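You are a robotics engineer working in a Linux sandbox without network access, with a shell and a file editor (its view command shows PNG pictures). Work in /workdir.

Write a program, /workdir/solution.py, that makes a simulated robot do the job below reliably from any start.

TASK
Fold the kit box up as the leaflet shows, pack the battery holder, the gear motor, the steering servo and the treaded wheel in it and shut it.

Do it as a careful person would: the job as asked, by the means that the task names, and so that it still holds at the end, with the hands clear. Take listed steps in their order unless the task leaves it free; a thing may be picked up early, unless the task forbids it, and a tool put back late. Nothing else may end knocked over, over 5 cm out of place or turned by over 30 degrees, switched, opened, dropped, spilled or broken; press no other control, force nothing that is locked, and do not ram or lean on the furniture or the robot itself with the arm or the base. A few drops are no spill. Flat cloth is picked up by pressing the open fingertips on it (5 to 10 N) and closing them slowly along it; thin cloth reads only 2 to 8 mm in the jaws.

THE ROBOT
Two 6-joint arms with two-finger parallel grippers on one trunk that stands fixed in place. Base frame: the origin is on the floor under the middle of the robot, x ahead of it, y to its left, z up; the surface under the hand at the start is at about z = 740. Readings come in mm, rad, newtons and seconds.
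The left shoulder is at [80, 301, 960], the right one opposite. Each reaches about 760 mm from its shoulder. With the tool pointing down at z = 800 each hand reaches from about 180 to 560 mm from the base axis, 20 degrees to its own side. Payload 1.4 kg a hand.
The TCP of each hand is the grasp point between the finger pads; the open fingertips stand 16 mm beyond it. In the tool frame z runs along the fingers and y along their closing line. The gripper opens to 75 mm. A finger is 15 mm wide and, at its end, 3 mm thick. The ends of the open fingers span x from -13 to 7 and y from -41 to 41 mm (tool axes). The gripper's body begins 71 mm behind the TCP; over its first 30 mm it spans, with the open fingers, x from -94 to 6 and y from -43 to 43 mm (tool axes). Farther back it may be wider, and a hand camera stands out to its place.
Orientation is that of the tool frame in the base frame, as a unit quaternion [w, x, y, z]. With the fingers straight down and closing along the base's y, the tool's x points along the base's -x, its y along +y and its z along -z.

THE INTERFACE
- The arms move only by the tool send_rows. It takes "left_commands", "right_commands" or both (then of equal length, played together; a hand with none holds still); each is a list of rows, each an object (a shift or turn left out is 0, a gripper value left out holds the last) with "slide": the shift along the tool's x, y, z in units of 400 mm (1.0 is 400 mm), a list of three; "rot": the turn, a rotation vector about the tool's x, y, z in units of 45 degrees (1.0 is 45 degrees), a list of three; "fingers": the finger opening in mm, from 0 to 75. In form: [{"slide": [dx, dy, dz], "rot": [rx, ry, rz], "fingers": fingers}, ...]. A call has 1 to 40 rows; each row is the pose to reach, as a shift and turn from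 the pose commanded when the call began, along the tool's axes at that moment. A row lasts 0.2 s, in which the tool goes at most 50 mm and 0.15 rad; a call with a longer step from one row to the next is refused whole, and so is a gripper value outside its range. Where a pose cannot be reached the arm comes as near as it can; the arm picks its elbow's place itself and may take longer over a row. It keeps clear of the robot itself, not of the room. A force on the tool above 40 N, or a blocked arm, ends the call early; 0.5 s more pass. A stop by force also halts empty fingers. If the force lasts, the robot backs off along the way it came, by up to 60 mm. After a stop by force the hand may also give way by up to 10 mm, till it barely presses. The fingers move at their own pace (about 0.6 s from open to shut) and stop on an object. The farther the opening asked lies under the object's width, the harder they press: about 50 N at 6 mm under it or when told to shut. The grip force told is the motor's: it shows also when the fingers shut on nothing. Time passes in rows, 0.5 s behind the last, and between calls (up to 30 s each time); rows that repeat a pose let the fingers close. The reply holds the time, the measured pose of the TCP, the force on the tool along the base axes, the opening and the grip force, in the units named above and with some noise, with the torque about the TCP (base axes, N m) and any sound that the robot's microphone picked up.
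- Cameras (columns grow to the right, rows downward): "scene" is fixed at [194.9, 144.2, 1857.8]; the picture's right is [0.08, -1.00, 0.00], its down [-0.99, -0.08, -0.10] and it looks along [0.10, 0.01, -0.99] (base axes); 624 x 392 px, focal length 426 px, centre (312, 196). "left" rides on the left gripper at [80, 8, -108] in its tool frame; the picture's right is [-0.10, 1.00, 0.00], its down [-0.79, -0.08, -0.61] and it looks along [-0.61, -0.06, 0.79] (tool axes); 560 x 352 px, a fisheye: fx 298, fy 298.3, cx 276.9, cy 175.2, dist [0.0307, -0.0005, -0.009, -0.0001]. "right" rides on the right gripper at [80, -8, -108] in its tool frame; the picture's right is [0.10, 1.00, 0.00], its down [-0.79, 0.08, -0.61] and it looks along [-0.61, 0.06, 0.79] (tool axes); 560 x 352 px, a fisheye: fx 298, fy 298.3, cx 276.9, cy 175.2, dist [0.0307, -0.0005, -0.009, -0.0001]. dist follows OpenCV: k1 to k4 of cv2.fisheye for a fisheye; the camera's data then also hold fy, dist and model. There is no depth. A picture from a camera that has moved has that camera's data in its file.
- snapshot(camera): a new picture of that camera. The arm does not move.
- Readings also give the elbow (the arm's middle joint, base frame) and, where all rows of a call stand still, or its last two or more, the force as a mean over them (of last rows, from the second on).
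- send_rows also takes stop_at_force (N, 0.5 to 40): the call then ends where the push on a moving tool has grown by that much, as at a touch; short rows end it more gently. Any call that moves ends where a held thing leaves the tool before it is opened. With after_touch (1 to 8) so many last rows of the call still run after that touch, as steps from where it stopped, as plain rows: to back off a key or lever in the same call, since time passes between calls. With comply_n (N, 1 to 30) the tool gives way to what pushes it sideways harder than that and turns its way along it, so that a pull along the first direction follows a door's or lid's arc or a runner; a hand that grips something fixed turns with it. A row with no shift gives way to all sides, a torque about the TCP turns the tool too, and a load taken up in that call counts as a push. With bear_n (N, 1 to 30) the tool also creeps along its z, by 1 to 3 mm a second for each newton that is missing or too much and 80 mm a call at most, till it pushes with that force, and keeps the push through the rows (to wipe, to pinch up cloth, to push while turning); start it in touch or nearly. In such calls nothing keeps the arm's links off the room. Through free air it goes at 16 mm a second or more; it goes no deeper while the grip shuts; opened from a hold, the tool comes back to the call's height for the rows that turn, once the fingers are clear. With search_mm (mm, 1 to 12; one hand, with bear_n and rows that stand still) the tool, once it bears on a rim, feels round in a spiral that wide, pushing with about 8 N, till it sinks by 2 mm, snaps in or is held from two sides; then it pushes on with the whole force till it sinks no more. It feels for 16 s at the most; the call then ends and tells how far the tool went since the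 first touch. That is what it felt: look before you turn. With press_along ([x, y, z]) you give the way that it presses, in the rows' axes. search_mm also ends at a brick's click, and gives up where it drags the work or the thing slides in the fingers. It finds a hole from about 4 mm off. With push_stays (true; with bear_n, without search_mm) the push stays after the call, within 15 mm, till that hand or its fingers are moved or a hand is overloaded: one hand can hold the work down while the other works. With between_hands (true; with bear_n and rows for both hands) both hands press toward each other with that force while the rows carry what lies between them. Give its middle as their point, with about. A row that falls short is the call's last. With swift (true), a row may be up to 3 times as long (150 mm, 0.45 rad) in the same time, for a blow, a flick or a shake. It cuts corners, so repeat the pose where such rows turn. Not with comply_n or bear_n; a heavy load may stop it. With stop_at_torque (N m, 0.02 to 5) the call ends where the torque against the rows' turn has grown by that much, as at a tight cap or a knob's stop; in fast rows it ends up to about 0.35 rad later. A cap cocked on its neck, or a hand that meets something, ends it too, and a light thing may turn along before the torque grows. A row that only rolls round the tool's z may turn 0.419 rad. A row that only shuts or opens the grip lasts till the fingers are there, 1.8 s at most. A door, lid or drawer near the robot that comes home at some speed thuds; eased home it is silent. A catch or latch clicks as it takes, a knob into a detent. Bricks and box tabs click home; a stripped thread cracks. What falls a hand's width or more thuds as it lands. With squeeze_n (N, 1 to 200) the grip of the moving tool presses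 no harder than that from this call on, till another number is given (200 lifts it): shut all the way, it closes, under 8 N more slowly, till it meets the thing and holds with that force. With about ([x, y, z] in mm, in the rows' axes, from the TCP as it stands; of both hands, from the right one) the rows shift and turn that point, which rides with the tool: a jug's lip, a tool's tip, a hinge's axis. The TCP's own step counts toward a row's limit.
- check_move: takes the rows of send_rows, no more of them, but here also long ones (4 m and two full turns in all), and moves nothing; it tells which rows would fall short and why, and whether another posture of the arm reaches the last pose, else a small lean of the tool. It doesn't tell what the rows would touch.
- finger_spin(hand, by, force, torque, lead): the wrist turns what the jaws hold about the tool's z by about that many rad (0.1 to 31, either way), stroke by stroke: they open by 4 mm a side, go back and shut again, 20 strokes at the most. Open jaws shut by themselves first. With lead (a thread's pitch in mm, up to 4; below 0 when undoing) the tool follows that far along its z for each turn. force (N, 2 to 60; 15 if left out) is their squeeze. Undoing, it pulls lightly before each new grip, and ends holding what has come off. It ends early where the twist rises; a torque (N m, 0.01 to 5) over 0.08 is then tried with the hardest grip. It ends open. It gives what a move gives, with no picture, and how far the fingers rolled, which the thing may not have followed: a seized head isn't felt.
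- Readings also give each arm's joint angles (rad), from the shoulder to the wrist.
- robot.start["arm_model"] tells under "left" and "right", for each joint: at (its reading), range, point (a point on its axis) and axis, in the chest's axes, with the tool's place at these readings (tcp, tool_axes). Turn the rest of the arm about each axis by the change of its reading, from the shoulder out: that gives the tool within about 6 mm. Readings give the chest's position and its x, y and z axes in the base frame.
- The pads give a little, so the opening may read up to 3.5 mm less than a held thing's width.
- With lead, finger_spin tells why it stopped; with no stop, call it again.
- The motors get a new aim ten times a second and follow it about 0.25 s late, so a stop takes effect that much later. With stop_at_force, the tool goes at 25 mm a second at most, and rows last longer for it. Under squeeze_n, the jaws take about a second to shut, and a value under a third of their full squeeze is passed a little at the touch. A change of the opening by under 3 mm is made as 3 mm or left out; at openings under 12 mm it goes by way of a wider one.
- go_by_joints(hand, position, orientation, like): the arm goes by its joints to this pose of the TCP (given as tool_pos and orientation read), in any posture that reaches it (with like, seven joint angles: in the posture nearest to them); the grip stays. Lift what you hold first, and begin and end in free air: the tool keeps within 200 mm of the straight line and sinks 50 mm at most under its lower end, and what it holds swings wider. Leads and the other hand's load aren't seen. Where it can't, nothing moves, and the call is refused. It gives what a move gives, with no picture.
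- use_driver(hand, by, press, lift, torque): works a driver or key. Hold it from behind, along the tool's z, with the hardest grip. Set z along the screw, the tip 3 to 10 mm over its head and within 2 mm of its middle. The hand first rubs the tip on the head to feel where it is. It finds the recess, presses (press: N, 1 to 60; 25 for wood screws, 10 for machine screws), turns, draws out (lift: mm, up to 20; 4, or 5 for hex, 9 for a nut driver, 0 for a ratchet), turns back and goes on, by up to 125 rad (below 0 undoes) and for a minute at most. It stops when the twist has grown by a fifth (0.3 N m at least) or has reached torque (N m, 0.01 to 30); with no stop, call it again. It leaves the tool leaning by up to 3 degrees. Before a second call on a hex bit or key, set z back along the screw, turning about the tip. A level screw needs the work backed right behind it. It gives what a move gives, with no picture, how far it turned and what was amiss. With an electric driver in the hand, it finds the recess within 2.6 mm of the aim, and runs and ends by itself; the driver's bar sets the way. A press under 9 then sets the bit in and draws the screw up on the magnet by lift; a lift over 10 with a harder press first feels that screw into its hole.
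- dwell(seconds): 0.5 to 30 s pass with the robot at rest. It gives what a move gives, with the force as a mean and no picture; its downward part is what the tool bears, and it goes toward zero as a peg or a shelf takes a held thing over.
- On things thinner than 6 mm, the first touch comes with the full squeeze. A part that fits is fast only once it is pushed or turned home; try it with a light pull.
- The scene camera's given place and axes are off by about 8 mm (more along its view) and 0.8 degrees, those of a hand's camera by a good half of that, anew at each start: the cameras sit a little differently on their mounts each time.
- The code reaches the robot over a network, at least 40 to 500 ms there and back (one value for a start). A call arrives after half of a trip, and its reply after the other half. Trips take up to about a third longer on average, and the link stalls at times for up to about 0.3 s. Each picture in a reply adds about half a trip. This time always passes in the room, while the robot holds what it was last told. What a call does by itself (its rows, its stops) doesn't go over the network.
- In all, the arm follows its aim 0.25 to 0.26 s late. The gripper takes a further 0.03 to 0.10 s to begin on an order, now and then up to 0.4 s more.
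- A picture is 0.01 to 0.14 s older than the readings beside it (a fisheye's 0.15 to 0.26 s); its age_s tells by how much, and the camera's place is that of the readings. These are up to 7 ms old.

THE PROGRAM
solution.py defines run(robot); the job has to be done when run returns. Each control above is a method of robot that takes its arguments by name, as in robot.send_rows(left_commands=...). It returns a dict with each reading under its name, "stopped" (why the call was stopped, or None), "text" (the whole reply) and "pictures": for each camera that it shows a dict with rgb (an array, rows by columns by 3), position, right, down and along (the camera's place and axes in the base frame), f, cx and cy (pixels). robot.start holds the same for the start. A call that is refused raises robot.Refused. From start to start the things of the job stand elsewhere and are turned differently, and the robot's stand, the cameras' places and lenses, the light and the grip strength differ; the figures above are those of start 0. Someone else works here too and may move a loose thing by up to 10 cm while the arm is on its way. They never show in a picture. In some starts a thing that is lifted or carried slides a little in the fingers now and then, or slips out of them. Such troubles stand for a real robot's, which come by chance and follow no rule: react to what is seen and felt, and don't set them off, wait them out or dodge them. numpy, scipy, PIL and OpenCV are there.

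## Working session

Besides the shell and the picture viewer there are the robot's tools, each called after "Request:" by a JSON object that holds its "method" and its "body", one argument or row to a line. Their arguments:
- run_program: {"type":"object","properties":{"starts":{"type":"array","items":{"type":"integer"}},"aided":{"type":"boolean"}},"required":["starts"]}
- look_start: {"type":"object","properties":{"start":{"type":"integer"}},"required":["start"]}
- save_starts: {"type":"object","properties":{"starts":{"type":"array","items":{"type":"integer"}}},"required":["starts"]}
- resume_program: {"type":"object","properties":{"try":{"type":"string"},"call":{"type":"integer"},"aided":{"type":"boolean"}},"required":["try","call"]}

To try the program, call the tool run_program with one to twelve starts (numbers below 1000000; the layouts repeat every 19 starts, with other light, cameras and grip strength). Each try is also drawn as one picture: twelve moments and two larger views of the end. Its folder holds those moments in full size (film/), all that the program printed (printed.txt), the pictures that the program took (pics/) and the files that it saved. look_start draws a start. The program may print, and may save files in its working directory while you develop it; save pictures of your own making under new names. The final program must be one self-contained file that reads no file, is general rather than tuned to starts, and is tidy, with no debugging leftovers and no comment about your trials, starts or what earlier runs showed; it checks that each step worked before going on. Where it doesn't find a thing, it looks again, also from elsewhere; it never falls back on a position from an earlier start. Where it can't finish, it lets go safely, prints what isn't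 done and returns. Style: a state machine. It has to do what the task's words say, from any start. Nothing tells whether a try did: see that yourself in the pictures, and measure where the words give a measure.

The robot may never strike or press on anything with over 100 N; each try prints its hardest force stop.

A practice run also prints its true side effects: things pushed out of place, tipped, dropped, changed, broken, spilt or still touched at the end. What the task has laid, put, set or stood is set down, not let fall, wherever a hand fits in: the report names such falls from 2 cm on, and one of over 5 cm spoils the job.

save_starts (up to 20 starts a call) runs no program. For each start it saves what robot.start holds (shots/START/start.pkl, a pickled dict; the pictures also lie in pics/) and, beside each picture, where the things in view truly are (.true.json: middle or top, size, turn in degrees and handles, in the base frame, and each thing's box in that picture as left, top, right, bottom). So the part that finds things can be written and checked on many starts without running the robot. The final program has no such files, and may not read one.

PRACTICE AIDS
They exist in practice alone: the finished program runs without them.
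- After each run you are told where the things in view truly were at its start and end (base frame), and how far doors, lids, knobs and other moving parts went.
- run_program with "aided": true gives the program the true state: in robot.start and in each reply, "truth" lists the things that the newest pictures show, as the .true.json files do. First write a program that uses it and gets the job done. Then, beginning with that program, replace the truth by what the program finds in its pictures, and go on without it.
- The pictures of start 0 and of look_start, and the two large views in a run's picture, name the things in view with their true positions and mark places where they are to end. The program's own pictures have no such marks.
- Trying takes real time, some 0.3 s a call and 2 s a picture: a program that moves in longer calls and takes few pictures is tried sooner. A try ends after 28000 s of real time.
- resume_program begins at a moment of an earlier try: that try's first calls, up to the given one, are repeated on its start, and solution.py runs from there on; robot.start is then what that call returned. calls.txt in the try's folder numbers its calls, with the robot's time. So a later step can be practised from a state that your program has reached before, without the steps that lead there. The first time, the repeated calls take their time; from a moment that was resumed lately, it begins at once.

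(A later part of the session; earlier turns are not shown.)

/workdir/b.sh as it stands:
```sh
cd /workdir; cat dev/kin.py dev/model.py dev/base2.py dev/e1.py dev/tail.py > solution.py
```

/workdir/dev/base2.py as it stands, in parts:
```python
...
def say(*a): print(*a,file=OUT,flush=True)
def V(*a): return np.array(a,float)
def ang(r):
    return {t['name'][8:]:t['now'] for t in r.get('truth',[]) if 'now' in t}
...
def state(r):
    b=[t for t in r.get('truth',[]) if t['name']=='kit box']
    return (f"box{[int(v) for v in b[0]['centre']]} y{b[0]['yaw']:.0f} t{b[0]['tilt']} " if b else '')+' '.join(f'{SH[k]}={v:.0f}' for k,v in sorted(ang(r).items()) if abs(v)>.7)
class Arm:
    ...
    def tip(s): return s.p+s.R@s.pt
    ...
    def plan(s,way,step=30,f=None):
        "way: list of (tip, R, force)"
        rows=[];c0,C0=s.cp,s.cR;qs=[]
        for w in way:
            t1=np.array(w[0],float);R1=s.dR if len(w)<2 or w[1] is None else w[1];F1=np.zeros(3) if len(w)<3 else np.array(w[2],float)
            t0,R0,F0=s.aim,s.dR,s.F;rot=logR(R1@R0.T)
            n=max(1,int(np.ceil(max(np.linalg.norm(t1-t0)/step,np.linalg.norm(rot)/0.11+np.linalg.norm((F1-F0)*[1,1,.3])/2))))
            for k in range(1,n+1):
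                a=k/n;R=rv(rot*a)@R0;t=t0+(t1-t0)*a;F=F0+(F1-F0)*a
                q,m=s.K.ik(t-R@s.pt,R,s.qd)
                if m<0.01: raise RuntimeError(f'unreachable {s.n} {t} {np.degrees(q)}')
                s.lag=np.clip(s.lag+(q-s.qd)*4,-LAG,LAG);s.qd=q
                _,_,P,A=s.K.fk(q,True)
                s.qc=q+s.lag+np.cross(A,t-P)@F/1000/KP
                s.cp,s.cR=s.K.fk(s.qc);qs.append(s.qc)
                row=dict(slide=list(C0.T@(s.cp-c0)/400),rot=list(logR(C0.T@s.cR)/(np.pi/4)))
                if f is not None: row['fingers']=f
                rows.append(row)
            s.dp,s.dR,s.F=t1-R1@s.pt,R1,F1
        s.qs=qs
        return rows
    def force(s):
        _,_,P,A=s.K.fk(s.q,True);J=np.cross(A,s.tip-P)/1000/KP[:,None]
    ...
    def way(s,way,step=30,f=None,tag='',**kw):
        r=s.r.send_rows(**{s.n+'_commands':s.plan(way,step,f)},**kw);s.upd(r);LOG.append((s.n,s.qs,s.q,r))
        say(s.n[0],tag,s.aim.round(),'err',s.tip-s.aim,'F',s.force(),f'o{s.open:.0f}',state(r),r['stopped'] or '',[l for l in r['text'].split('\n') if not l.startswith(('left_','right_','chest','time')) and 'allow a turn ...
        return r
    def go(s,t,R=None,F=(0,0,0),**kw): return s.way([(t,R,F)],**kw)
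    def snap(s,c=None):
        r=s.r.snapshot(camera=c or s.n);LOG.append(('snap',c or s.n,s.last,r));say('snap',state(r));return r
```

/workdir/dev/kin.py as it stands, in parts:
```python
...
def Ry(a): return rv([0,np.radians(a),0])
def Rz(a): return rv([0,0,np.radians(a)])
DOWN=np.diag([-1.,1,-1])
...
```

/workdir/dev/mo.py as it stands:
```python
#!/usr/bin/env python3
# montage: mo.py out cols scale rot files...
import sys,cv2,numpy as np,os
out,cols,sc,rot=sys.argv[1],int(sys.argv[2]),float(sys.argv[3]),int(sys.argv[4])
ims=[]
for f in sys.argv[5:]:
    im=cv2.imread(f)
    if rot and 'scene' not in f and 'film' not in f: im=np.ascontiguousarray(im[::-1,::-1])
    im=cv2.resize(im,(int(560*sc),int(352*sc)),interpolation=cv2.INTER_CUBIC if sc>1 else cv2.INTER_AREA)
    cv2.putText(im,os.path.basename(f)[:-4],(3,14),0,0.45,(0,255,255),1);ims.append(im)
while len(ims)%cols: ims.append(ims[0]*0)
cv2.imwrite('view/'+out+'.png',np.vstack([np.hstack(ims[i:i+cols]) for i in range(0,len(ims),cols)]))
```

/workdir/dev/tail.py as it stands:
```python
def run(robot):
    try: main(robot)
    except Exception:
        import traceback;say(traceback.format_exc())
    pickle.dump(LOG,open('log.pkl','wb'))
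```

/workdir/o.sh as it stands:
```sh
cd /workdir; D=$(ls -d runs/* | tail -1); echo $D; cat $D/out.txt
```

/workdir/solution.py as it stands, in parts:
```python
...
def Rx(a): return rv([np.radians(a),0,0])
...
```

```bash
sh /workdir/o.sh
```

```text
runs/007_start9
r  [ 459. -161.  800.] err [-2.4 -0.7 -1.5] F [-0.1 -0.6  1.9] o0 box[418, -112, 742] y1 t0   
r  [ 459. -161.  743.] err [-9.6 -7.5  0.2] F [ 0.8  1.1 -9.4] o0 box[418, -112, 741] y1 t0   
l  [274. -75. 800.] err [ 0.1 -0.7 -1.7] F [-0.1  0.2 -0.1] o0 box[418, -112, 741] y1 t0   
l  [274. -75. 748.] err [-0.3  0.6 -0.5] F [-0.1  0.1 -0.3] o0 box[418, -112, 741] y1 t0   
snap box[418, -112, 741] y1 t0 
l  [274. -75. 740.] err [-0.8  2.4  2.2] F [ 0.3 -0.3 -3.1] o0 box[418, -112, 741] y1 t0   
l  [279. -74. 740.] err [3.3 0.7 2.8] F [ 1.9 -0.4 -0.9] o0 box[421, -111, 741] y0 t0   
snap box[421, -111, 741] y0 t0 
l 2 [279. -74. 742.] err [3.9 0.5 1.8] F [ 1.4 -0.2 -0. ] o0 box[421, -111, 741] y0 t0   
l 4 [279. -74. 743.] err [ 3.9 -0.2  1.1] F [ 1.6 -0.2 -0.6] o0 box[421, -111, 741] y0 t0   
l 7 [279. -74. 746.] err [8.  0.1 1.1] F [ 0.4 -0.2  0.7] o0 box[421, -111, 741] y0 t0   
l 10 [280. -74. 749.] err [ 8.9 -1.7  1.6] F [ 0.3 -0.1  0.6] o0 box[421, -111, 741] y0 t0   
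l 15 [281. -74. 753.] err [ 9.3 -2.   2.5] F [0.1 0.  0.9] o0 box[421, -111, 741] y0 t0   
l 22 [282. -74. 759.] err [ 8.2 -1.5  0.3] F [0.2 0.2 0.6] o0 box[421, -111, 741] y0 t0   
l 30 [286. -74. 765.] err [ 8.9 -1.   1.4] F [ 0.2 -0.   0.6] o0 box[421, -111, 741] y0 t0   
snap box[421, -111, 741] y0 t0 
l (-120, 25) [297. -74. 765.] err [ 0.8 -0.1  0.2] F [-0.1 -0.1  0.4] o0 box[421, -111, 741] y0 t0   
l (-110, 28) [307. -74. 768.] err [ 1.   0.7 -0.4] F [-0.2 -0.1  0.5] o0 box[421, -111, 741] y0 t0   
l (-100, 30) [317. -74. 770.] err [ 0.4 -0.1  0.2] F [ 0.1 -0.  -0.4] o0 box[421, -111, 741] y0 t0   
l (-90, 30) [327. -74. 770.] err [ 1.3  0.3 -0.6] F [-0.1 -0.2  0. ] o0 box[421, -111, 741] y0 t0   
l (-100, 30) [317. -74. 770.] err [-1.2  1.4 -3.6] F [-0.2  0.1  0.6] o0 box[421, -111, 741] y0 t0   
l (-110, 30) [307. -74. 770.] err [-1.3 -0.1 -1.6] F [ 0.   0.2 -0.1] o0 box[421, -111, 741] y0 t0   
l (-120, 30) [297. -74. 770.] err [-1.6  0.5 -1.9] F [0.  0.1 0.1] o0 box[421, -111, 741] y0 t0   
l (-135, 25) [282. -74. 765.] err [-1.3  1.4 -2.4] F [-0.2  0.   0.6] o0 box[421, -111, 741] y0 t0   
l (-90, 30) [327. -74. 770.] err [1.1 0.1 0.1] F [ 0.1 -0.2 -0.5] o0 box[421, -111, 741] y0 t0   
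l (-75, 30) [342. -73. 770.] err [ 0.5  1.3 -0.2] F [-0.2 -0.1  0.1] o0 box[421, -111, 741] y0 t0   
l (-65, 30) [352. -73. 770.] err [ 0.3  0.  -0.2] F [ 0.2 -0.1 -0.7] o0 box[421, -111, 741] y0 t0   
l (-100, 30) [317. -74. 770.] err [-0.4  1.2 -2.7] F [-0.6  0.1  1.3] o0 box[421, -111, 741] y0 t0   
l (-135, 25) [282. -74. 765.] err [-0.2  0.8 -2.3] F [-0.4  0.1  0.7] o0 box[421, -111, 741] y0 t0   
l (-65, 30) [352. -73. 770.] err [ 1.2 -0.1  0.6] F [ 0.1 -0.1 -0.4] o0 box[421, -111, 741] y0 t0   
l (-50, 20) [367. -73. 760.] err [ 1.  -0.3 -0.8] F [-0.1 -0.   0.1] o0 box[421, -111, 741] y0 t0   
l (-47, 12) [370. -73. 752.] err [ 1.3 -2.4  1.2] F [-0.1  0.3 -0.2] o0 box[421, -111, 741] y0 t0   
l (-50, 30) [367. -73. 770.] err [-0.1 -0.2 -1.5] F [ 0.1 -0.  -0.2] o0 box[421, -111, 741] y0 t0   
l (-100, 30) [317. -74. 770.] err [-0.9  0.8 -2.5] F [-0.  -0.   0.6] o0 box[421, -111, 741] y0 t0   
l (-135, 25) [282. -74. 765.] err [-0.9  1.3 -2.8] F [-0.2  0.   0.7] o0 box[421, -111, 741] y0 t0   
l (-135, 25) [282. -74. 765.] err [-0.9  1.4 -3. ] F [-0.3  0.   0.9] o0 box[421, -111, 741] y0 t0   
snap box[421, -111, 741] y0 t0 
box[421, -110, 741] y0 t0 
box[421, -110, 741] y0 t0 
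```

```bash
cd /workdir; cat > p.sh <<'E'
cd /workdir; D=$(ls -d runs/* | tail -1); dev/mo.py b ${1:-2} ${2:-1} 1 $(ls $D/pics/*.png | grep -v /000_ | tail -${3:-12})
E
sh p.sh 2 1.2
```

```text
(no output)
```

View /workdir/view/b.png

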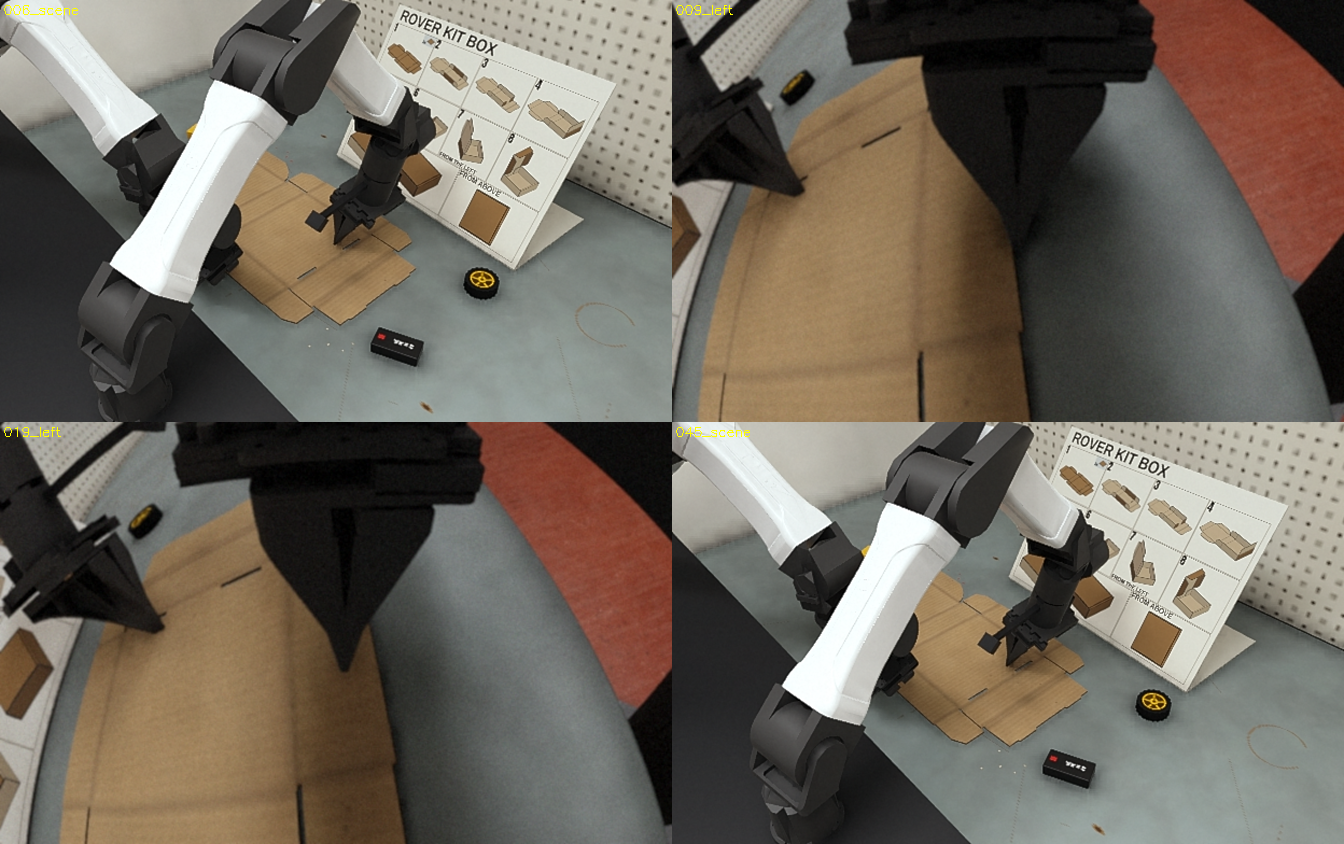

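```bash
cd /workdir; cat >> dev/base2.py <<'E'
def boxpose(r):
    T={t['name']:t for t in r['truth']};b=T['kit box']
    return Rz(b['yaw']),V(*b['centre'][:2],740)
E
cat > dev/e1.py <<'E'
def main(robot):
    L=Arm(robot,'left');R=Arm(robot,'right')
    B,b=boxpose(robot.start);W=lambda *p:B@V(*p)+b
    Q=Rz(20)@Ry(-15)@DOWN
    R.go(W(60,-20,60),Q,f=70);R.go(W(60,-20,2),step=10);R.go(R.aim,F=(0,0,-18))
    L.go(W(-150,20,80),Rz(-90)@DOWN,f=20)
    for tilt,F in ((12,3),(30,3),(50,3),(12,6),(30,6),(50,6)):
        B,b=boxpose(L.last)
        L.pt=V(1,-11.5,16)
        Q=B@Ry(-tilt)@Rz(-90)@DOWN
        L.way([(W(-143,20,30),Q),(W(-143,20,8),)],step=15,tag=(tilt,F))
        L.go(W(-141,20,0),F=(0,0,-2),step=4);z=L.tip[2]-740
        L.way([(W(-136,20,z),None,(1,0,-2)),(W(-136,20,z),None,(F,0,-2))],step=2)
        for a in (0,2,4,7,12):
            r=L.go(W(-136,20,z+a),F=(F,0,0),step=1,tag=a)
            if L.tip[0]>W(-130,20,0)[0]:break
        if ang(r)['left side']>5: break
        L.go(W(-143,20,30))
    else: return
    L.snap()
    for x,z in ((-120,25),(-110,28),(-100,30),(-90,30),(-100,30),(-110,30),(-120,30),(-135,25)):
        L.go(W(x,20,z),step=6,tag=(x,z),f=75)
    L.snap()
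    for k in range(2): say(state(robot.dwell(seconds=10)))
E
sh b.sh
```

```text
(no output)
```

Request:
{"method": "run_program", "body": {
  "starts": [9],
  "aided": true
}}

```text
start 9: the program ran to its end; ended at 11 s after 7 calls; force stops 0; side effects: kit box is still touched; picture: runs/008_start9/film.png
truly, at the start (base frame, mm): kit box middle [418.0, -112.0, 742.0], turned 1.0 degrees; battery holder middle [367.0, -378.0, 749.0], turned 114.0 degrees; kit box inside top [418.0, -110.0, 743.0], turned 1.0 degrees; gear motor middle [481.0, 283.0, 749.0], turned 23.0 degrees; steering servo middle [623.0, 207.0, 749.0], turned 88.0 degrees; treaded wheel middle [544.0, -383.0, 749.0], turned -37.0 degrees; kit box left front ear middle [310.0, -221.0, 742.0], turned to 0.0 degrees (shut 90.0, open 0.0); kit box wall top middle [421.0, -245.0, 742.0], turned to 0.0 degrees (shut 90.0, open 0.0); kit box front wall middle [420.0, -218.0, 742.0], turned to 0.0 degrees (shut 90.0, open 0.0); kit box inner wall middle [422.0, -272.0, 742.0], turned to 0.0 degrees (shut 90.0, open 0.0); kit box left side middle [308.0, -114.0, 742.0], turned to -0.0 degrees (shut 90.0, open 0.0); kit box left lid wing middle [314.0, 96.0, 741.0], turned to 0.0 degrees (shut 90.0, open 0.0); kit box left back ear middle [306.0, -9.0, 742.0], turned to -0.0 degrees (shut 90.0, open 0.0); kit box lid middle [415.0, 94.0, 741.0], turned to 0.1 degrees (shut 90.0, open 0.0); kit box right front ear middle [531.0, -217.0, 742.0], turned to 0.0 degrees (shut 90.0, open 0.0); kit box back wall middle [416.0, -6.0, 742.0], turned to -0.1 degrees (shut 90.0, open 0.0)
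truly, at the end (base frame, mm): kit box middle [419.0, -112.0, 741.0], turned 1.0 degrees; battery holder middle [367.0, -378.0, 749.0], turned 114.0 degrees; kit box inside top [418.0, -110.0, 743.0], turned 1.0 degrees; gear motor middle [481.0, 283.0, 749.0], turned 23.0 degrees; steering servo middle [623.0, 207.0, 749.0], turned 88.0 degrees; treaded wheel middle [544.0, -383.0, 749.0], turned -37.0 degrees; kit box right side middle [529.0, -110.0, 742.0], turned to 0.0 degrees (shut 90.0, open 0.0); kit box front wall middle [421.0, -218.0, 742.0], turned to 0.0 degrees (shut 90.0, open 0.0); kit box right front ear middle [531.0, -217.0, 742.0], turned to 0.0 degrees (shut 90.0, open 0.0); kit box wall top middle [421.0, -245.0, 742.0], turned to 0.0 degrees (shut 90.0, open 0.0); kit box right back ear middle [527.0, -4.0, 742.0], turned to 0.0 degrees (shut 90.0, open 0.0); kit box back wall middle [416.0, -6.0, 742.0], turned to 0.1 degrees (shut 90.0, open 0.0); kit box inner wall middle [422.0, -272.0, 742.0], turned to 0.0 degrees (shut 90.0, open 0.0); kit box left side middle [308.0, -114.0, 742.0], turned to 0.0 degrees (shut 90.0, open 0.0); kit box left back ear middle [306.0, -9.0, 742.0], turned to 0.0 degrees (shut 90.0, open 0.0); kit box left front ear middle [310.0, -221.0, 742.0], turned to 0.0 degrees (shut 90.0, open 0.0)
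truly, parts that move: kit box left front ear turns from 90 (shut) to 0 (open) degrees: 0 at the start, 0 to 0 on the way, 0 at the end; kit box wall top turns from 90 (shut) to 0 (open) degrees: 0 at the start, 0 to 0 on the way, 0 at the end; kit box front wall turns from 90 (shut) to 0 (open) degrees: 0 at the start, 0 to 0 on the way, 0 at the end; kit box inner wall turns from 90 (shut) to 0 (open) degrees: 0 at the start, 0 to 0 on the way, 0 at the end; kit box left side turns from 90 (shut) to 0 (open) degrees: -0 at the start, -0 to -0 on the way, 0 at the end; kit box left lid wing turns from 90 (shut) to 0 (open) degrees: 0 at the start, 0 to 0 on the way, 0 at the end; kit box left back ear turns from 90 (shut) to 0 (open) degrees: -0 at the start, -0 to -0 on the way, 0 at the end; kit box lid turns from 90 (shut) to 0 (open) degrees: 0.1 at the start, 0.1 to 0.1 on the way, 0.1 at the end
```

```bash
sh /workdir/o.sh
```

```text
runs/008_start9
r  [ 478. -131.  800.] err [-1.5 -0.8 -1.2] F [-0.5  0.   1.8] o70 box[418, -112, 742] y1 t0   
r  [ 478. -131.  742.] err [-2.1  0.2  2.2] F [ 0.2  0.2 -0.2] o70 box[419, -112, 741] y1 t0   
r  [ 478. -131.  742.] err [-3.9 -0.9 -0.5] F [  0.   -0.1 -17.3] o70 box[419, -112, 741] y1 t0   
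l  [268. -95. 820.] err [ -5.  102.3  89.6] F [10.9  0.7 29.1] o20 box[419, -112, 741] y1 t0   ['left hand out of reach, approached as far as the arm can: row 7 (row 7: the arm would meet the other arm; short by 10.0 mm and 0.07 rad)']
l (12, 3) [276. -94. 748.] err [-20.   93.1 161.7] F [ 12.    0.1 -40.9] o20 box[419, -112, 741] y1 t0   ['left hand out of reach, approached as far as the arm can: row 1 (row 1: the arm would meet the other arm; short by 6.0 mm and 0.07 rad)']
l  [278. -94. 740.] err [-21.5  91.8 157.4] F [ 12.    0.4 -36.4] o20 box[419, -112, 741] y1 t0   
Traceback (most recent call last):
  File "solution.py", line 124, in run
    try: main(robot)
         ~~~~^^^^^^^
  File "solution.py", line 111, in main
    L.way([(W(-136,20,z),None,(1,0,-2)),(W(-136,20,z),None,(F,0,-2))],step=2)
    ~~~~~^^^^^^^^^^^^^^^^^^^^^^^^^^^^^^^^^^^^^^^^^^^^^^^^^^^^^^^^^^^^^^^^^^^^
  File "solution.py", line 90, in way
    r=s.r.send_rows(**{s.n+'_commands':s.plan(way,step,f)},**kw);s.upd(r);LOG.append((s.n,s.qs,s.q,r))
Refused: the rows must be a list of 1 to 40 entries
```

```bash
cd /workdir; python3 - <<'E'
s=open('dev/e1.py').read()
s=s.replace("Q=Rz(20)@Ry(-15)@DOWN","Q=Rz(70)@Ry(-28)@DOWN").replace("W(60,-20,","W(45,-30,").replace("L.go(W(-150,20,80),Rz(-90)@DOWN,f=20)","L.go(W(-150,40,80),Ry(-15)@Rz(-90)@DOWN,f=20)").replace(",20,",",30,")
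open('dev/e1.py','w').write(s)
s=open('dev/base2.py').read()
s=s.replace("        return r\n    def go","        if 'out of reach' in r['text']: raise RuntimeError('reach')\n        return r\n    def go")
open('dev/base2.py','w').write(s)
E
sh b.sh
```

```text
(no output)
```

Request:
{"method": "run_program", "body": {
  "starts": [9],
  "aided": true
}}

```text
start 9: the program ran to its end; ended at 36 s after 22 calls; force stops 0; side effects: kit box is still touched; picture: runs/009_start9/film.png
truly, at the start (base frame, mm): kit box middle [418.0, -112.0, 742.0], turned 1.0 degrees; battery holder middle [367.0, -378.0, 749.0], turned 114.0 degrees; kit box inside top [418.0, -110.0, 743.0], turned 1.0 degrees; gear motor middle [481.0, 283.0, 749.0], turned 23.0 degrees; steering servo middle [623.0, 207.0, 749.0], turned 88.0 degrees; treaded wheel middle [544.0, -383.0, 749.0], turned -37.0 degrees; kit box left front ear middle [310.0, -221.0, 742.0], turned to 0.0 degrees (shut 90.0, open 0.0); kit box wall top middle [421.0, -245.0, 742.0], turned to 0.0 degrees (shut 90.0, open 0.0); kit box front wall middle [420.0, -218.0, 742.0], turned to 0.0 degrees (shut 90.0, open 0.0); kit box inner wall middle [422.0, -272.0, 742.0], turned to 0.0 degrees (shut 90.0, open 0.0); kit box left side middle [308.0, -114.0, 742.0], turned to -0.0 degrees (shut 90.0, open 0.0); kit box left lid wing middle [314.0, 96.0, 741.0], turned to 0.0 degrees (shut 90.0, open 0.0); kit box left back ear middle [306.0, -9.0, 742.0], turned to -0.0 degrees (shut 90.0, open 0.0); kit box lid middle [415.0, 94.0, 741.0], turned to 0.1 degrees (shut 90.0, open 0.0); kit box right front ear middle [531.0, -217.0, 742.0], turned to 0.0 degrees (shut 90.0, open 0.0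); kit box back wall middle [416.0, -6.0, 742.0], turned to -0.1 degrees (shut 90.0, open 0.0)
truly, at the end (base frame, mm): kit box middle [419.0, -112.0, 741.0], turned 1.0 degrees; battery holder middle [367.0, -378.0, 749.0], turned 114.0 degrees; kit box inside top [419.0, -110.0, 743.0], turned 1.0 degrees; gear motor middle [481.0, 283.0, 749.0], turned 23.0 degrees; steering servo middle [623.0, 207.0, 749.0], turned 88.0 degrees; treaded wheel middle [544.0, -383.0, 749.0], turned -37.0 degrees; kit box left side middle [308.0, -114.0, 742.0], turned to 0.0 degrees (shut 90.0, open 0.0); kit box right side middle [529.0, -110.0, 741.0], turned to 0.0 degrees (shut 90.0, open 0.0); kit box front wall middle [420.0, -218.0, 742.0], turned to 0.0 degrees (shut 90.0, open 0.0); kit box left back ear middle [306.0, -9.0, 742.0], turned to 0.0 degrees (shut 90.0, open 0.0); kit box right front ear middle [531.0, -217.0, 742.0], turned to 0.0 degrees (shut 90.0, open 0.0); kit box wall top middle [421.0, -245.0, 742.0], turned to 0.0 degrees (shut 90.0, open 0.0); kit box inner wall middle [421.0, -272.0, 742.0], turned to 0.0 degrees (shut 90.0, open 0.0); kit box left front ear middle [310.0, -221.0, 742.0], turned to 0.0 degrees (shut 90.0, open 0.0); kit box back wall middle [417.0, -6.0, 742.0], turned to 0.1 degrees (shut 90.0, open 0.0); kit box right back ear middle [527.0, -5.0, 742.0], turned to 0.0 degrees (shut 90.0, open 0.0)
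truly, parts that move: kit box left front ear turns from 90 (shut) to 0 (open) degrees: 0 at the start, 0 to 0 on the way, 0 at the end; kit box wall top turns from 90 (shut) to 0 (open) degrees: 0 at the start, 0 to 0 on the way, 0 at the end; kit box front wall turns from 90 (shut) to 0 (open) degrees: 0 at the start, 0 to 0 on the way, 0 at the end; kit box inner wall turns from 90 (shut) to 0 (open) degrees: 0 at the start, 0 to 0 on the way, 0 at the end; kit box left side turns from 90 (shut) to 0 (open) degrees: -0 at the start, -0 to 2.4 on the way, 0 at the end; kit box left lid wing turns from 90 (shut) to 0 (open) degrees: 0 at the start, 0 to 0 on the way, 0 at the end; kit box left back ear turns from 90 (shut) to 0 (open) degrees: -0 at the start, -0 to -0 on the way, 0 at the end; kit box lid turns from 90 (shut) to 0 (open) degrees: 0.1 at the start, 0.1 to 0.1 on the way, 0.1 at the end
```

```bash
sh /workdir/o.sh
```

```text
runs/009_start9
r  [ 464. -141.  800.] err [-2.2 -1.8 -1.4] F [-0.1  0.   0.9] o70 box[418, -112, 742] y1 t0   
r  [ 464. -141.  742.] err [-2.5 -1.1  3.3] F [ 0.3  0.2 -0.5] o70 box[418, -112, 741] y1 t0   
r  [ 464. -141.  742.] err [-4.9 -3.3  0.4] F [  0.6   0.7 -19.8] o70 box[418, -112, 741] y1 t0   
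l  [267. -75. 820.] err [ 0.4 -0.2 -0.7] F [-0.1  0.   0.4] o20 box[418, -112, 741] y1 t0   
l (12, 3) [274. -85. 748.] err [ 1.1  1.2 -2.3] F [-0.2 -0.1  1.1] o20 box[418, -112, 741] y1 t0   
l  [276. -84. 740.] err [-1.1  1.4  2.7] F [ 0.4 -0.2 -3. ] o20 box[418, -112, 741] y1 t0   
l  [281. -84. 743.] err [-0.3  0.4  0.7] F [ 3.2 -0.1 -2.2] o21 box[418, -112, 741] y1 t0   
l 0 [281. -84. 743.] err [-0.1  0.3  1.1] F [ 3.4 -0.2 -1. ] o21 box[418, -112, 741] y1 t0   
l 2 [281. -84. 745.] err [-0.4 -0.2 -0.4] F [ 3.3 -0.1 -0.6] o21 box[418, -112, 741] y1 t0   
l 4 [281. -84. 747.] err [-0.1 -0.1 -0.4] F [ 3.4 -0.2 -0.9] o21 box[418, -112, 741] y1 t0 Ls=2  
l 7 [281. -84. 750.] err [ 0.1 -0.1 -3. ] F [ 3.2 -0.1 -0.1] o21 box[419, -112, 741] y1 t0 Ls=2  
l 12 [281. -84. 755.] err [14.8 -1.2  2.4] F [ 0.7 -0.1  1.7] o20 box[419, -112, 741] y1 t0 Ls=1  
l  [274. -85. 770.] err [-0.1  2.1 -2.4] F [-0.3 -0.2  0.4] o20 box[419, -112, 741] y1 t0 Ls=1  
l (30, 3) [275. -85. 748.] err [-0.2  0.9 -1.8] F [-0.7  0.4  1. ] o20 box[419, -112, 741] y1 t0 Ls=1  
l  [277. -84. 740.] err [-1.6  3.5  2.3] F [ 0.5 -0.4 -2.7] o20 box[418, -112, 741] y1 t0 Ls=1  
l  [282. -84. 742.] err [-1.2  4.   1. ] F [ 3.8 -0.8 -2.9] o20 box[419, -112, 741] y1 t0   
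l 0 [282. -84. 742.] err [-1.   4.1  1.1] F [ 3.8 -0.9 -0.8] o21 box[419, -112, 741] y1 t0   
l 2 [282. -84. 744.] err [-0.9  4.  -0.2] F [ 3.3 -0.6 -0.1] o21 box[419, -112, 741] y1 t0   
l 4 [282. -84. 746.] err [-0.9  3.9 -2.1] F [ 3.1 -0.5  0.2] o21 box[419, -112, 741] y1 t0   
l 7 [282. -84. 749.] err [10.2  2.5  2.7] F [ 0.3 -0.3  1.9] o20 box[419, -112, 741] y1 t0   
l  [275. -85. 770.] err [ 1.9 -1.   0.7] F [-0.1  0.2 -1.1] o20 box[419, -112, 741] y1 t0   
l (50, 3) [275. -85. 748.] err [-0.9 -0.4 22.7] F [ 1.3 -5.2  8.1] o20 box[419, -112, 741] y1 t0   ["left hand out of reach, approached as far as the arm can: row 4 (row 4: the arm would meet the robot's body; short by 2.0 mm and 0.122 rad)"]
Traceback (most recent call last):
  File "solution.py", line 125, in run
    try: main(robot)
         ~~~~^^^^^^^
  File "solution.py", line 110, in main
    L.way([(W(-143,30,30),Q),(W(-143,30,8),)],step=15,tag=(tilt,F))
    ~~~~~^^^^^^^^^^^^^^^^^^^^^^^^^^^^^^^^^^^^^^^^^^^^^^^^^^^^^^^^^^
  File "solution.py", line 92, in way
    if 'out of reach' in r['text']: raise RuntimeError('reach')
                                    ^^^^^^^^^^^^^^^^^^^^^^^^^^^
RuntimeError: reach
```

```bash
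cd /workdir; python3 - <<'E'
s=open('dev/e1.py').read()
s=s.replace("((12,3),(30,3),(50,3),(12,6),(30,6),(50,6))","((12,5),(20,5),(12,8),(20,8))").replace("for a in (0,2,4,7,12)","for a in (4,8,12,16)")
s=s.replace("V(1,-11.5,16)","V(1,-21.5,16)").replace("f=20","f=40")
open('dev/e1.py','w').write(s)
E
sh b.sh
```

```text
(no output)
```

Request:
{"method": "run_program", "body": {
  "starts": [9],
  "aided": true
}}

```text
start 9: the program ran to its end; ended at 45 s after 25 calls; force stops 0; side effects: kit box is still touched; kit box left side is still touched; picture: runs/010_start9/film.png
truly, at the start (base frame, mm): kit box middle [418.0, -112.0, 742.0], turned 1.0 degrees; battery holder middle [367.0, -378.0, 749.0], turned 114.0 degrees; kit box inside top [418.0, -110.0, 743.0], turned 1.0 degrees; gear motor middle [481.0, 283.0, 749.0], turned 23.0 degrees; steering servo middle [623.0, 207.0, 749.0], turned 88.0 degrees; treaded wheel middle [544.0, -383.0, 749.0], turned -37.0 degrees; kit box left front ear middle [310.0, -221.0, 742.0], turned to 0.0 degrees (shut 90.0, open 0.0); kit box wall top middle [421.0, -245.0, 742.0], turned to 0.0 degrees (shut 90.0, open 0.0); kit box front wall middle [420.0, -218.0, 742.0], turned to 0.0 degrees (shut 90.0, open 0.0); kit box inner wall middle [422.0, -272.0, 742.0], turned to 0.0 degrees (shut 90.0, open 0.0); kit box left side middle [308.0, -114.0, 742.0], turned to -0.0 degrees (shut 90.0, open 0.0); kit box left lid wing middle [314.0, 96.0, 741.0], turned to 0.0 degrees (shut 90.0, open 0.0); kit box left back ear middle [306.0, -9.0, 742.0], turned to -0.0 degrees (shut 90.0, open 0.0); kit box lid middle [415.0, 94.0, 741.0], turned to 0.1 degrees (shut 90.0, open 0.0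); kit box right front ear middle [531.0, -217.0, 742.0], turned to 0.0 degrees (shut 90.0, open 0.0); kit box back wall middle [416.0, -6.0, 742.0], turned to -0.1 degrees (shut 90.0, open 0.0)
truly, at the end (base frame, mm): kit box middle [419.0, -112.0, 741.0], turned 1.0 degrees; battery holder middle [367.0, -378.0, 749.0], turned 114.0 degrees; kit box inside top [419.0, -110.0, 743.0], turned 1.0 degrees; gear motor middle [481.0, 283.0, 749.0], turned 23.0 degrees; steering servo middle [623.0, 207.0, 749.0], turned 88.0 degrees; treaded wheel middle [544.0, -383.0, 749.0], turned -37.0 degrees; kit box left side middle [308.0, -113.0, 742.0], turned to 1.4 degrees (shut 90.0, open 0.0); kit box left back ear middle [307.0, -8.0, 742.0], turned to 0.0 degrees (shut 90.0, open 0.0); kit box right side middle [529.0, -110.0, 741.0], turned to 0.0 degrees (shut 90.0, open 0.0); kit box front wall middle [421.0, -217.0, 742.0], turned to 0.0 degrees (shut 90.0, open 0.0); kit box right front ear middle [531.0, -217.0, 742.0], turned to 0.0 degrees (shut 90.0, open 0.0); kit box wall top middle [421.0, -245.0, 742.0], turned to 0.0 degrees (shut 90.0, open 0.0); kit box inner wall middle [421.0, -272.0, 742.0], turned to 0.0 degrees (shut 90.0, open 0.0); kit box left front ear middle [310.0, -221.0, 742.0], turned to 0.0 degrees (shut 90.0, open 0.0); kit box back wall middle [417.0, -6.0, 742.0], turned to 0.0 degrees (shut 90.0, open 0.0); kit box right back ear middle [528.0, -5.0, 741.0], turned to 0.0 degrees (shut 90.0, open 0.0)
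truly, parts that move: kit box left front ear turns from 90 (shut) to 0 (open) degrees: 0 at the start, 0 to 0 on the way, 0 at the end; kit box wall top turns from 90 (shut) to 0 (open) degrees: 0 at the start, 0 to 0 on the way, 0 at the end; kit box front wall turns from 90 (shut) to 0 (open) degrees: 0 at the start, 0 to 0 on the way, 0 at the end; kit box inner wall turns from 90 (shut) to 0 (open) degrees: 0 at the start, 0 to 0 on the way, 0 at the end; kit box left side turns from 90 (shut) to 0 (open) degrees: -0 at the start, -0 to 5.6 on the way, 1.4 at the end; kit box left lid wing turns from 90 (shut) to 0 (open) degrees: 0 at the start, 0 to 0 on the way, 0 at the end; kit box left back ear turns from 90 (shut) to 0 (open) degrees: -0 at the start, -0 to -0 on the way, 0 at the end; kit box lid turns from 90 (shut) to 0 (open) degrees: 0.1 at the start, 0.1 to 0.1 on the way, 0.1 at the end
```

```bash
sh /workdir/o.sh
```

```text
runs/010_start9
r  [ 464. -141.  800.] err [-2.2 -1.8 -1.4] F [-0.1  0.   0.9] o70 box[418, -112, 742] y1 t0   
r  [ 464. -141.  742.] err [-2.5 -1.1  3.3] F [ 0.3  0.2 -0.5] o70 box[418, -112, 741] y1 t0   
r  [ 464. -141.  742.] err [-4.9 -3.3  0.4] F [  0.6   0.7 -19.8] o70 box[418, -112, 741] y1 t0   
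l  [267. -75. 820.] err [ 0.2  0.2 -0.9] F [ 0.2 -0.2 -0.7] o40 box[418, -112, 741] y1 t0   
l (12, 5) [274. -85. 748.] err [ 1.2  0.9 -2. ] F [-0.7  0.1  2.8] o40 box[418, -112, 741] y1 t0   
l  [276. -84. 740.] err [-1.4  1.9  2.9] F [ 0.4 -0.3 -2.7] o40 box[418, -112, 741] y1 t0   
l  [281. -84. 743.] err [0.4 1.4 0.7] F [ 5.1 -0.2 -2.7] o40 box[418, -112, 741] y1 t0   
l 4 [281. -84. 747.] err [ 0.6  1.2 -2.1] F [ 4.9 -0.1  0.3] o40 box[418, -112, 741] y1 t0   
l 8 [281. -84. 751.] err [ 0.8  1.1 -4.5] F [ 4.7 -0.1  1.1] o40 box[419, -112, 741] y1 t0 Ls=2  
l 12 [281. -84. 755.] err [ 0.8  1.2 -6.6] F [4.5 0.  1.9] o40 box[419, -112, 741] y1 t0 Ls=4  
l 16 [281. -84. 759.] err [26.5 -0.5  3.7] F [ 0.8 -0.3  1.2] o40 box[419, -112, 741] y1 t0   
l  [274. -85. 770.] err [-1.3  2.  -1.9] F [-0.4  0.   1.3] o40 box[419, -112, 741] y1 t0   
l (20, 5) [275. -85. 748.] err [-1.7  0.4 -0.8] F [0.1 0.1 0.1] o40 box[419, -112, 741] y1 t0   
l  [277. -84. 740.] err [-2.3  1.7  2.6] F [ 0.4 -0.1 -2. ] o40 box[419, -112, 741] y1 t0   
l  [282. -84. 743.] err [-0.7  1.9  1.3] F [ 5.5 -0.4 -3.3] o40 box[419, -112, 741] y1 t0   
l 4 [282. -84. 747.] err [ 0.   1.7 -1.8] F [ 5.1 -0.3 -0.5] o40 box[419, -112, 741] y1 t0   
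l 8 [282. -84. 751.] err [ 0.   1.8 -4.5] F [ 4.8 -0.2  0.3] o40 box[419, -112, 741] y1 t0 Ls=2  
l 12 [282. -84. 755.] err [ 0.2  1.5 -5.4] F [ 4.6 -0.1  1. ] o40 box[419, -112, 741] y1 t0 Ls=6  
l 16 [282. -84. 759.] err [25.4  1.3  7.5] F [ 0.4 -0.5  2. ] o40 box[419, -112, 741] y1 t0   
l  [275. -85. 770.] err [ 1.2  3.4 -1.5] F [-0.7 -0.1  0. ] o40 box[419, -112, 741] y1 t0   
l (12, 8) [275. -85. 748.] err [-0.2  1.3 -1.3] F [-0.2 -0.1  1.3] o40 box[419, -112, 741] y1 t0   
l  [277. -84. 740.] err [-2.2  1.2  3.1] F [ 0.5 -0.2 -3.2] o40 box[419, -112, 741] y1 t0   
l  [282. -84. 743.] err [0.6 0.8 0.5] F [ 8.2 -0.2 -3.2] o41 box[419, -112, 741] y1 t0   
l 4 [282. -84. 747.] err [ 1.5  0.8 -1.7] F [ 8.  -0.2 -0.6] o41 box[419, -112, 741] y1 t0 Ls=1  
l 8 [282. -84. 751.] err [ 1.5  0.9 -5.6] F [ 7.7 -0.1  0.8] o41 box[419, -112, 741] y1 t0 Ls=1  ['left hand out of reach, approached as far as the arm can: row 4 (row 4: the arm would meet the other arm; short by 4.0 mm and 0.0 rad)']
Traceback (most recent call last):
  File "solution.py", line 125, in run
    try: main(robot)
         ~~~~^^^^^^^
  File "solution.py", line 114, in main
    r=L.go(W(-136,30,z+a),F=(F,0,0),step=1,tag=a)
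  File "solution.py", line 94, in go
    def go(s,t,R=None,F=(0,0,0),**kw): return s.way([(t,R,F)],**kw)
                                              ~~~~~^^^^^^^^^^^^^^^^
  File "solution.py", line 92, in way
    if 'out of reach' in r['text']: raise RuntimeError('reach')
                                    ^^^^^^^^^^^^^^^^^^^^^^^^^^^
RuntimeError: reach
```

```bash
cd /workdir; python3 - <<'E'
s=open('dev/e1.py').read()
s=s.replace("((12,5),(20,5),(12,8),(20,8))","((18,8),(18,11))").replace("for a in (4,8,12,16)","for a in (8,12,14,16,18,20,22,25)").replace("W(45,-30,","W(80,-30,").replace(",30,",",45,")
open('dev/e1.py','w').write(s)
E
sh b.sh
```

```text
(no output)
```

Request:
{"method": "run_program", "body": {
  "starts": [9],
  "aided": true
}}

```text
start 9: the program ran to its end; ended at 34 s after 17 calls; force stops 0; side effects: kit box is still touched; picture: runs/011_start9/film.png
truly, at the start (base frame, mm): kit box middle [418.0, -112.0, 742.0], turned 1.0 degrees; battery holder middle [367.0, -378.0, 749.0], turned 114.0 degrees; kit box inside top [418.0, -110.0, 743.0], turned 1.0 degrees; gear motor middle [481.0, 283.0, 749.0], turned 23.0 degrees; steering servo middle [623.0, 207.0, 749.0], turned 88.0 degrees; treaded wheel middle [544.0, -383.0, 749.0], turned -37.0 degrees; kit box left front ear middle [310.0, -221.0, 742.0], turned to 0.0 degrees (shut 90.0, open 0.0); kit box wall top middle [421.0, -245.0, 742.0], turned to 0.0 degrees (shut 90.0, open 0.0); kit box front wall middle [420.0, -218.0, 742.0], turned to 0.0 degrees (shut 90.0, open 0.0); kit box inner wall middle [422.0, -272.0, 742.0], turned to 0.0 degrees (shut 90.0, open 0.0); kit box left side middle [308.0, -114.0, 742.0], turned to -0.0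 degrees (shut 90.0, open 0.0); kit box left lid wing middle [314.0, 96.0, 741.0], turned to 0.0 degrees (shut 90.0, open 0.0); kit box left back ear middle [306.0, -9.0, 742.0], turned to -0.0 degrees (shut 90.0, open 0.0); kit box lid middle [415.0, 94.0, 741.0], turned to 0.1 degrees (shut 90.0, open 0.0); kit box right front ear middle [531.0, -217.0, 742.0], turned to 0.0 degrees (shut 90.0, open 0.0); kit box back wall middle [416.0, -6.0, 742.0], turned to -0.1 degrees (shut 90.0, open 0.0)
truly, at the end (base frame, mm): kit box middle [430.0, -110.0, 741.0], turned -3.0 degrees; battery holder middle [367.0, -378.0, 749.0], turned 114.0 degrees; kit box inside top [431.0, -108.0, 743.0], turned -3.0 degrees; gear motor middle [481.0, 283.0, 749.0], turned 23.0 degrees; steering servo middle [623.0, 207.0, 749.0], turned 88.0 degrees; treaded wheel middle [544.0, -383.0, 749.0], turned -37.0 degrees; kit box right side middle [541.0, -116.0, 742.0], turned to 0.0 degrees (shut 90.0, open 0.0); kit box left side middle [320.0, -104.0, 742.0], turned to 0.8 degrees (shut 90.0, open 0.0); kit box right front ear middle [535.0, -224.0, 742.0], turned to 0.0 degrees (shut 90.0, open 0.0); kit box left back ear middle [326.0, 1.0, 742.0], turned to 0.0 degrees (shut 90.0, open 0.0); kit box front wall middle [424.0, -216.0, 742.0], turned to 0.1 degrees (shut 90.0, open 0.0); kit box wall top middle [423.0, -243.0, 742.0], turned to 0.0 degrees (shut 90.0, open 0.0); kit box right back ear middle [547.0, -11.0, 742.0], turned to 0.1 degrees (shut 90.0, open 0.0); kit box inner wall middle [421.0, -270.0, 742.0], turned to 0.0 degrees (shut 90.0, open 0.0); kit box left front ear middle [314.0, -211.0, 742.0], turned to 0.0 degrees (shut 90.0, open 0.0); kit box back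 wall middle [436.0, -4.0, 741.0], turned to 0.0 degrees (shut 90.0, open 0.0)
truly, parts that move: kit box left front ear turns from 90 (shut) to 0 (open) degrees: 0 at the start, 0 to 0 on the way, 0 at the end; kit box wall top turns from 90 (shut) to 0 (open) degrees: 0 at the start, 0 to 0 on the way, 0 at the end; kit box front wall turns from 90 (shut) to 0 (open) degrees: 0 at the start, 0 to 0.1 on the way, 0.1 at the end; kit box inner wall turns from 90 (shut) to 0 (open) degrees: 0 at the start, 0 to 0 on the way, 0 at the end; kit box left side turns from 90 (shut) to 0 (open) degrees: -0 at the start, -0 to 7.2 on the way, 0.8 at the end; kit box left lid wing turns from 90 (shut) to 0 (open) degrees: 0 at the start, 0 to 0 on the way, 0 at the end; kit box left back ear turns from 90 (shut) to 0 (open) degrees: -0 at the start, -0 to -0 on the way, 0 at the end; kit box lid turns from 90 (shut) to 0 (open) degrees: 0.1 at the start, 0.1 to 0.1 on the way, 0.1 at the end
```

```bash
sh /workdir/o.sh
```

```text
runs/011_start9
r  [ 499. -141.  800.] err [-0.5 -1.5 -0.8] F [-0.3 -0.   0.5] o70 box[418, -112, 742] y1 t0   
r  [ 499. -141.  742.] err [-1.9 -0.6  3.4] F [ 0.4  0.2 -0.8] o70 box[418, -112, 741] y1 t0   
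r  [ 499. -141.  742.] err [-4.9 -2.   0.4] F [  0.3   0.2 -18.5] o70 box[418, -112, 741] y1 t0   
l  [267. -75. 820.] err [ 0.4  0.2 -0.8] F [-0.1 -0.1  0.3] o40 box[418, -112, 741] y1 t0   
l (18, 8) [274. -70. 748.] err [ 0.6  1.5 -2.5] F [-0.3 -0.1  1.1] o40 box[418, -112, 741] y1 t0   
l  [276. -69. 740.] err [-1.4  1.4  2.7] F [ 0.4 -0.2 -2.8] o40 box[418, -112, 741] y1 t0   
l  [281. -69. 743.] err [1.3 2.4 0.9] F [ 8.1 -0.5 -2.8] o41 box[419, -112, 741] y1 t0   
l 8 [281. -69. 751.] err [ 4.3  4.8 -3.9] F [ 7.1 -0.6  2.2] o41 box[420, -111, 741] y0 t0 Ls=2  
l 12 [281. -69. 755.] err [ 4.6  4.8 -4.8] F [ 6.8 -0.5  2.8] o41 box[420, -111, 741] y0 t0 Ls=6  
l 14 [281. -69. 757.] err [ 4.7  5.1 -5.9] F [ 6.7 -0.6  2.7] o41 box[421, -111, 741] y0 t0 Ls=7  
l 16 [281. -69. 759.] err [43.1 -2.3 11.7] F [ 0.5 -0.4  2. ] o40 box[421, -111, 741] y0 t0   
l  [274. -70. 770.] err [ 0.5  4.4 -0.9] F [-0.3 -0.4 -0.4] o40 box[421, -111, 741] y0 t0   
l (18, 11) [278. -66. 748.] err [-0.  -0.6 -0.8] F [-0.   0.1  0.1] o40 box[421, -111, 741] y0 t0   
l  [280. -66. 740.] err [-1.9  1.4  2.4] F [ 0.6 -0.3 -2.7] o40 box[421, -111, 741] y0 t0   
l  [285. -66. 742.] err [11.4  6.8  1.2] F [ 9.3 -1.1 -1.1] o41 box[429, -111, 741] y-2 t0   
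l 8 [285. -66. 750.] err [13.8  8.8 -2.4] F [ 8.2 -1.2  2.9] o41 box[430, -110, 741] y-3 t0 Ls=4  
l  [278. -66. 770.] err [ 1.3 -1.2 -0.2] F [ 0.1 -0.  -1.4] o40 box[430, -110, 741] y-3 t0 Ls=1  
```

```bash
cd /workdir
cat > dev/e1.py <<'E'
def main(robot):
    L=Arm(robot,'left');R=Arm(robot,'right')
    B,b=boxpose(robot.start);W=lambda *p:B@V(*p)+b
    R.go(W(-110,-150,90),B@Rx(15)@DOWN,f=40)
    Q=Rz(-70)@Ry(-28)@DOWN
    L.go(W(-85,40,60),Q,f=70);L.go(W(-85,40,2),step=10);L.go(L.aim,F=(0,0,-15))
    R.pt=V(1,-21.5,16)
    for tilt,F in ((12,2),(12,3),(12,4.5)):
        Q=B@Rx(tilt)@DOWN
        R.way([(W(-110,-145,30),Q),(W(-110,-145,8),)],step=15,tag=(tilt,F))
        R.go(W(-110,-143,0),F=(0,0,-2),step=4);z=R.tip[2]-740
        R.way([(W(-110,-138,z),None,(0,1,-2)),(W(-110,-138,z),None,(0,F,-2))],step=2)
        for a in (3,6,9,12,16,20):
            r=R.go(W(-110,-138,z+a),F=(0,F,0),step=1.5,tag=a)
            if R.tip[1]>W(-110,-128,0)[1]:break
        if ang(r)['left front ear']>5: break
        R.go(W(-110,-145,30))
    else: return
    R.snap()
    R.go(W(-110,-115,25),f=75);R.pt=V(1,-39,16)
    for y,z in ((-110,25),(-135,25),(-100,30),(-90,30),(-80,30),(-90,30),(-100,30),(-110,30),(-135,25),(-80,30),(-60,30),(-50,30),(-80,30),(-135,25)):
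        R.go(W(-115,y,z),step=6,tag=(y,z))
    say(state(robot.dwell(seconds=15)))
    for y,z in ((-60,30),(-40,20),(-35,12),(-40,25),(-80,30),(-135,25)):
        R.go(W(-115,y,z),step=6,tag=(y,z))
    R.snap()
    for k in range(2): say(state(robot.dwell(seconds=15)))
E
sh b.sh
```

```text
(no output)
```

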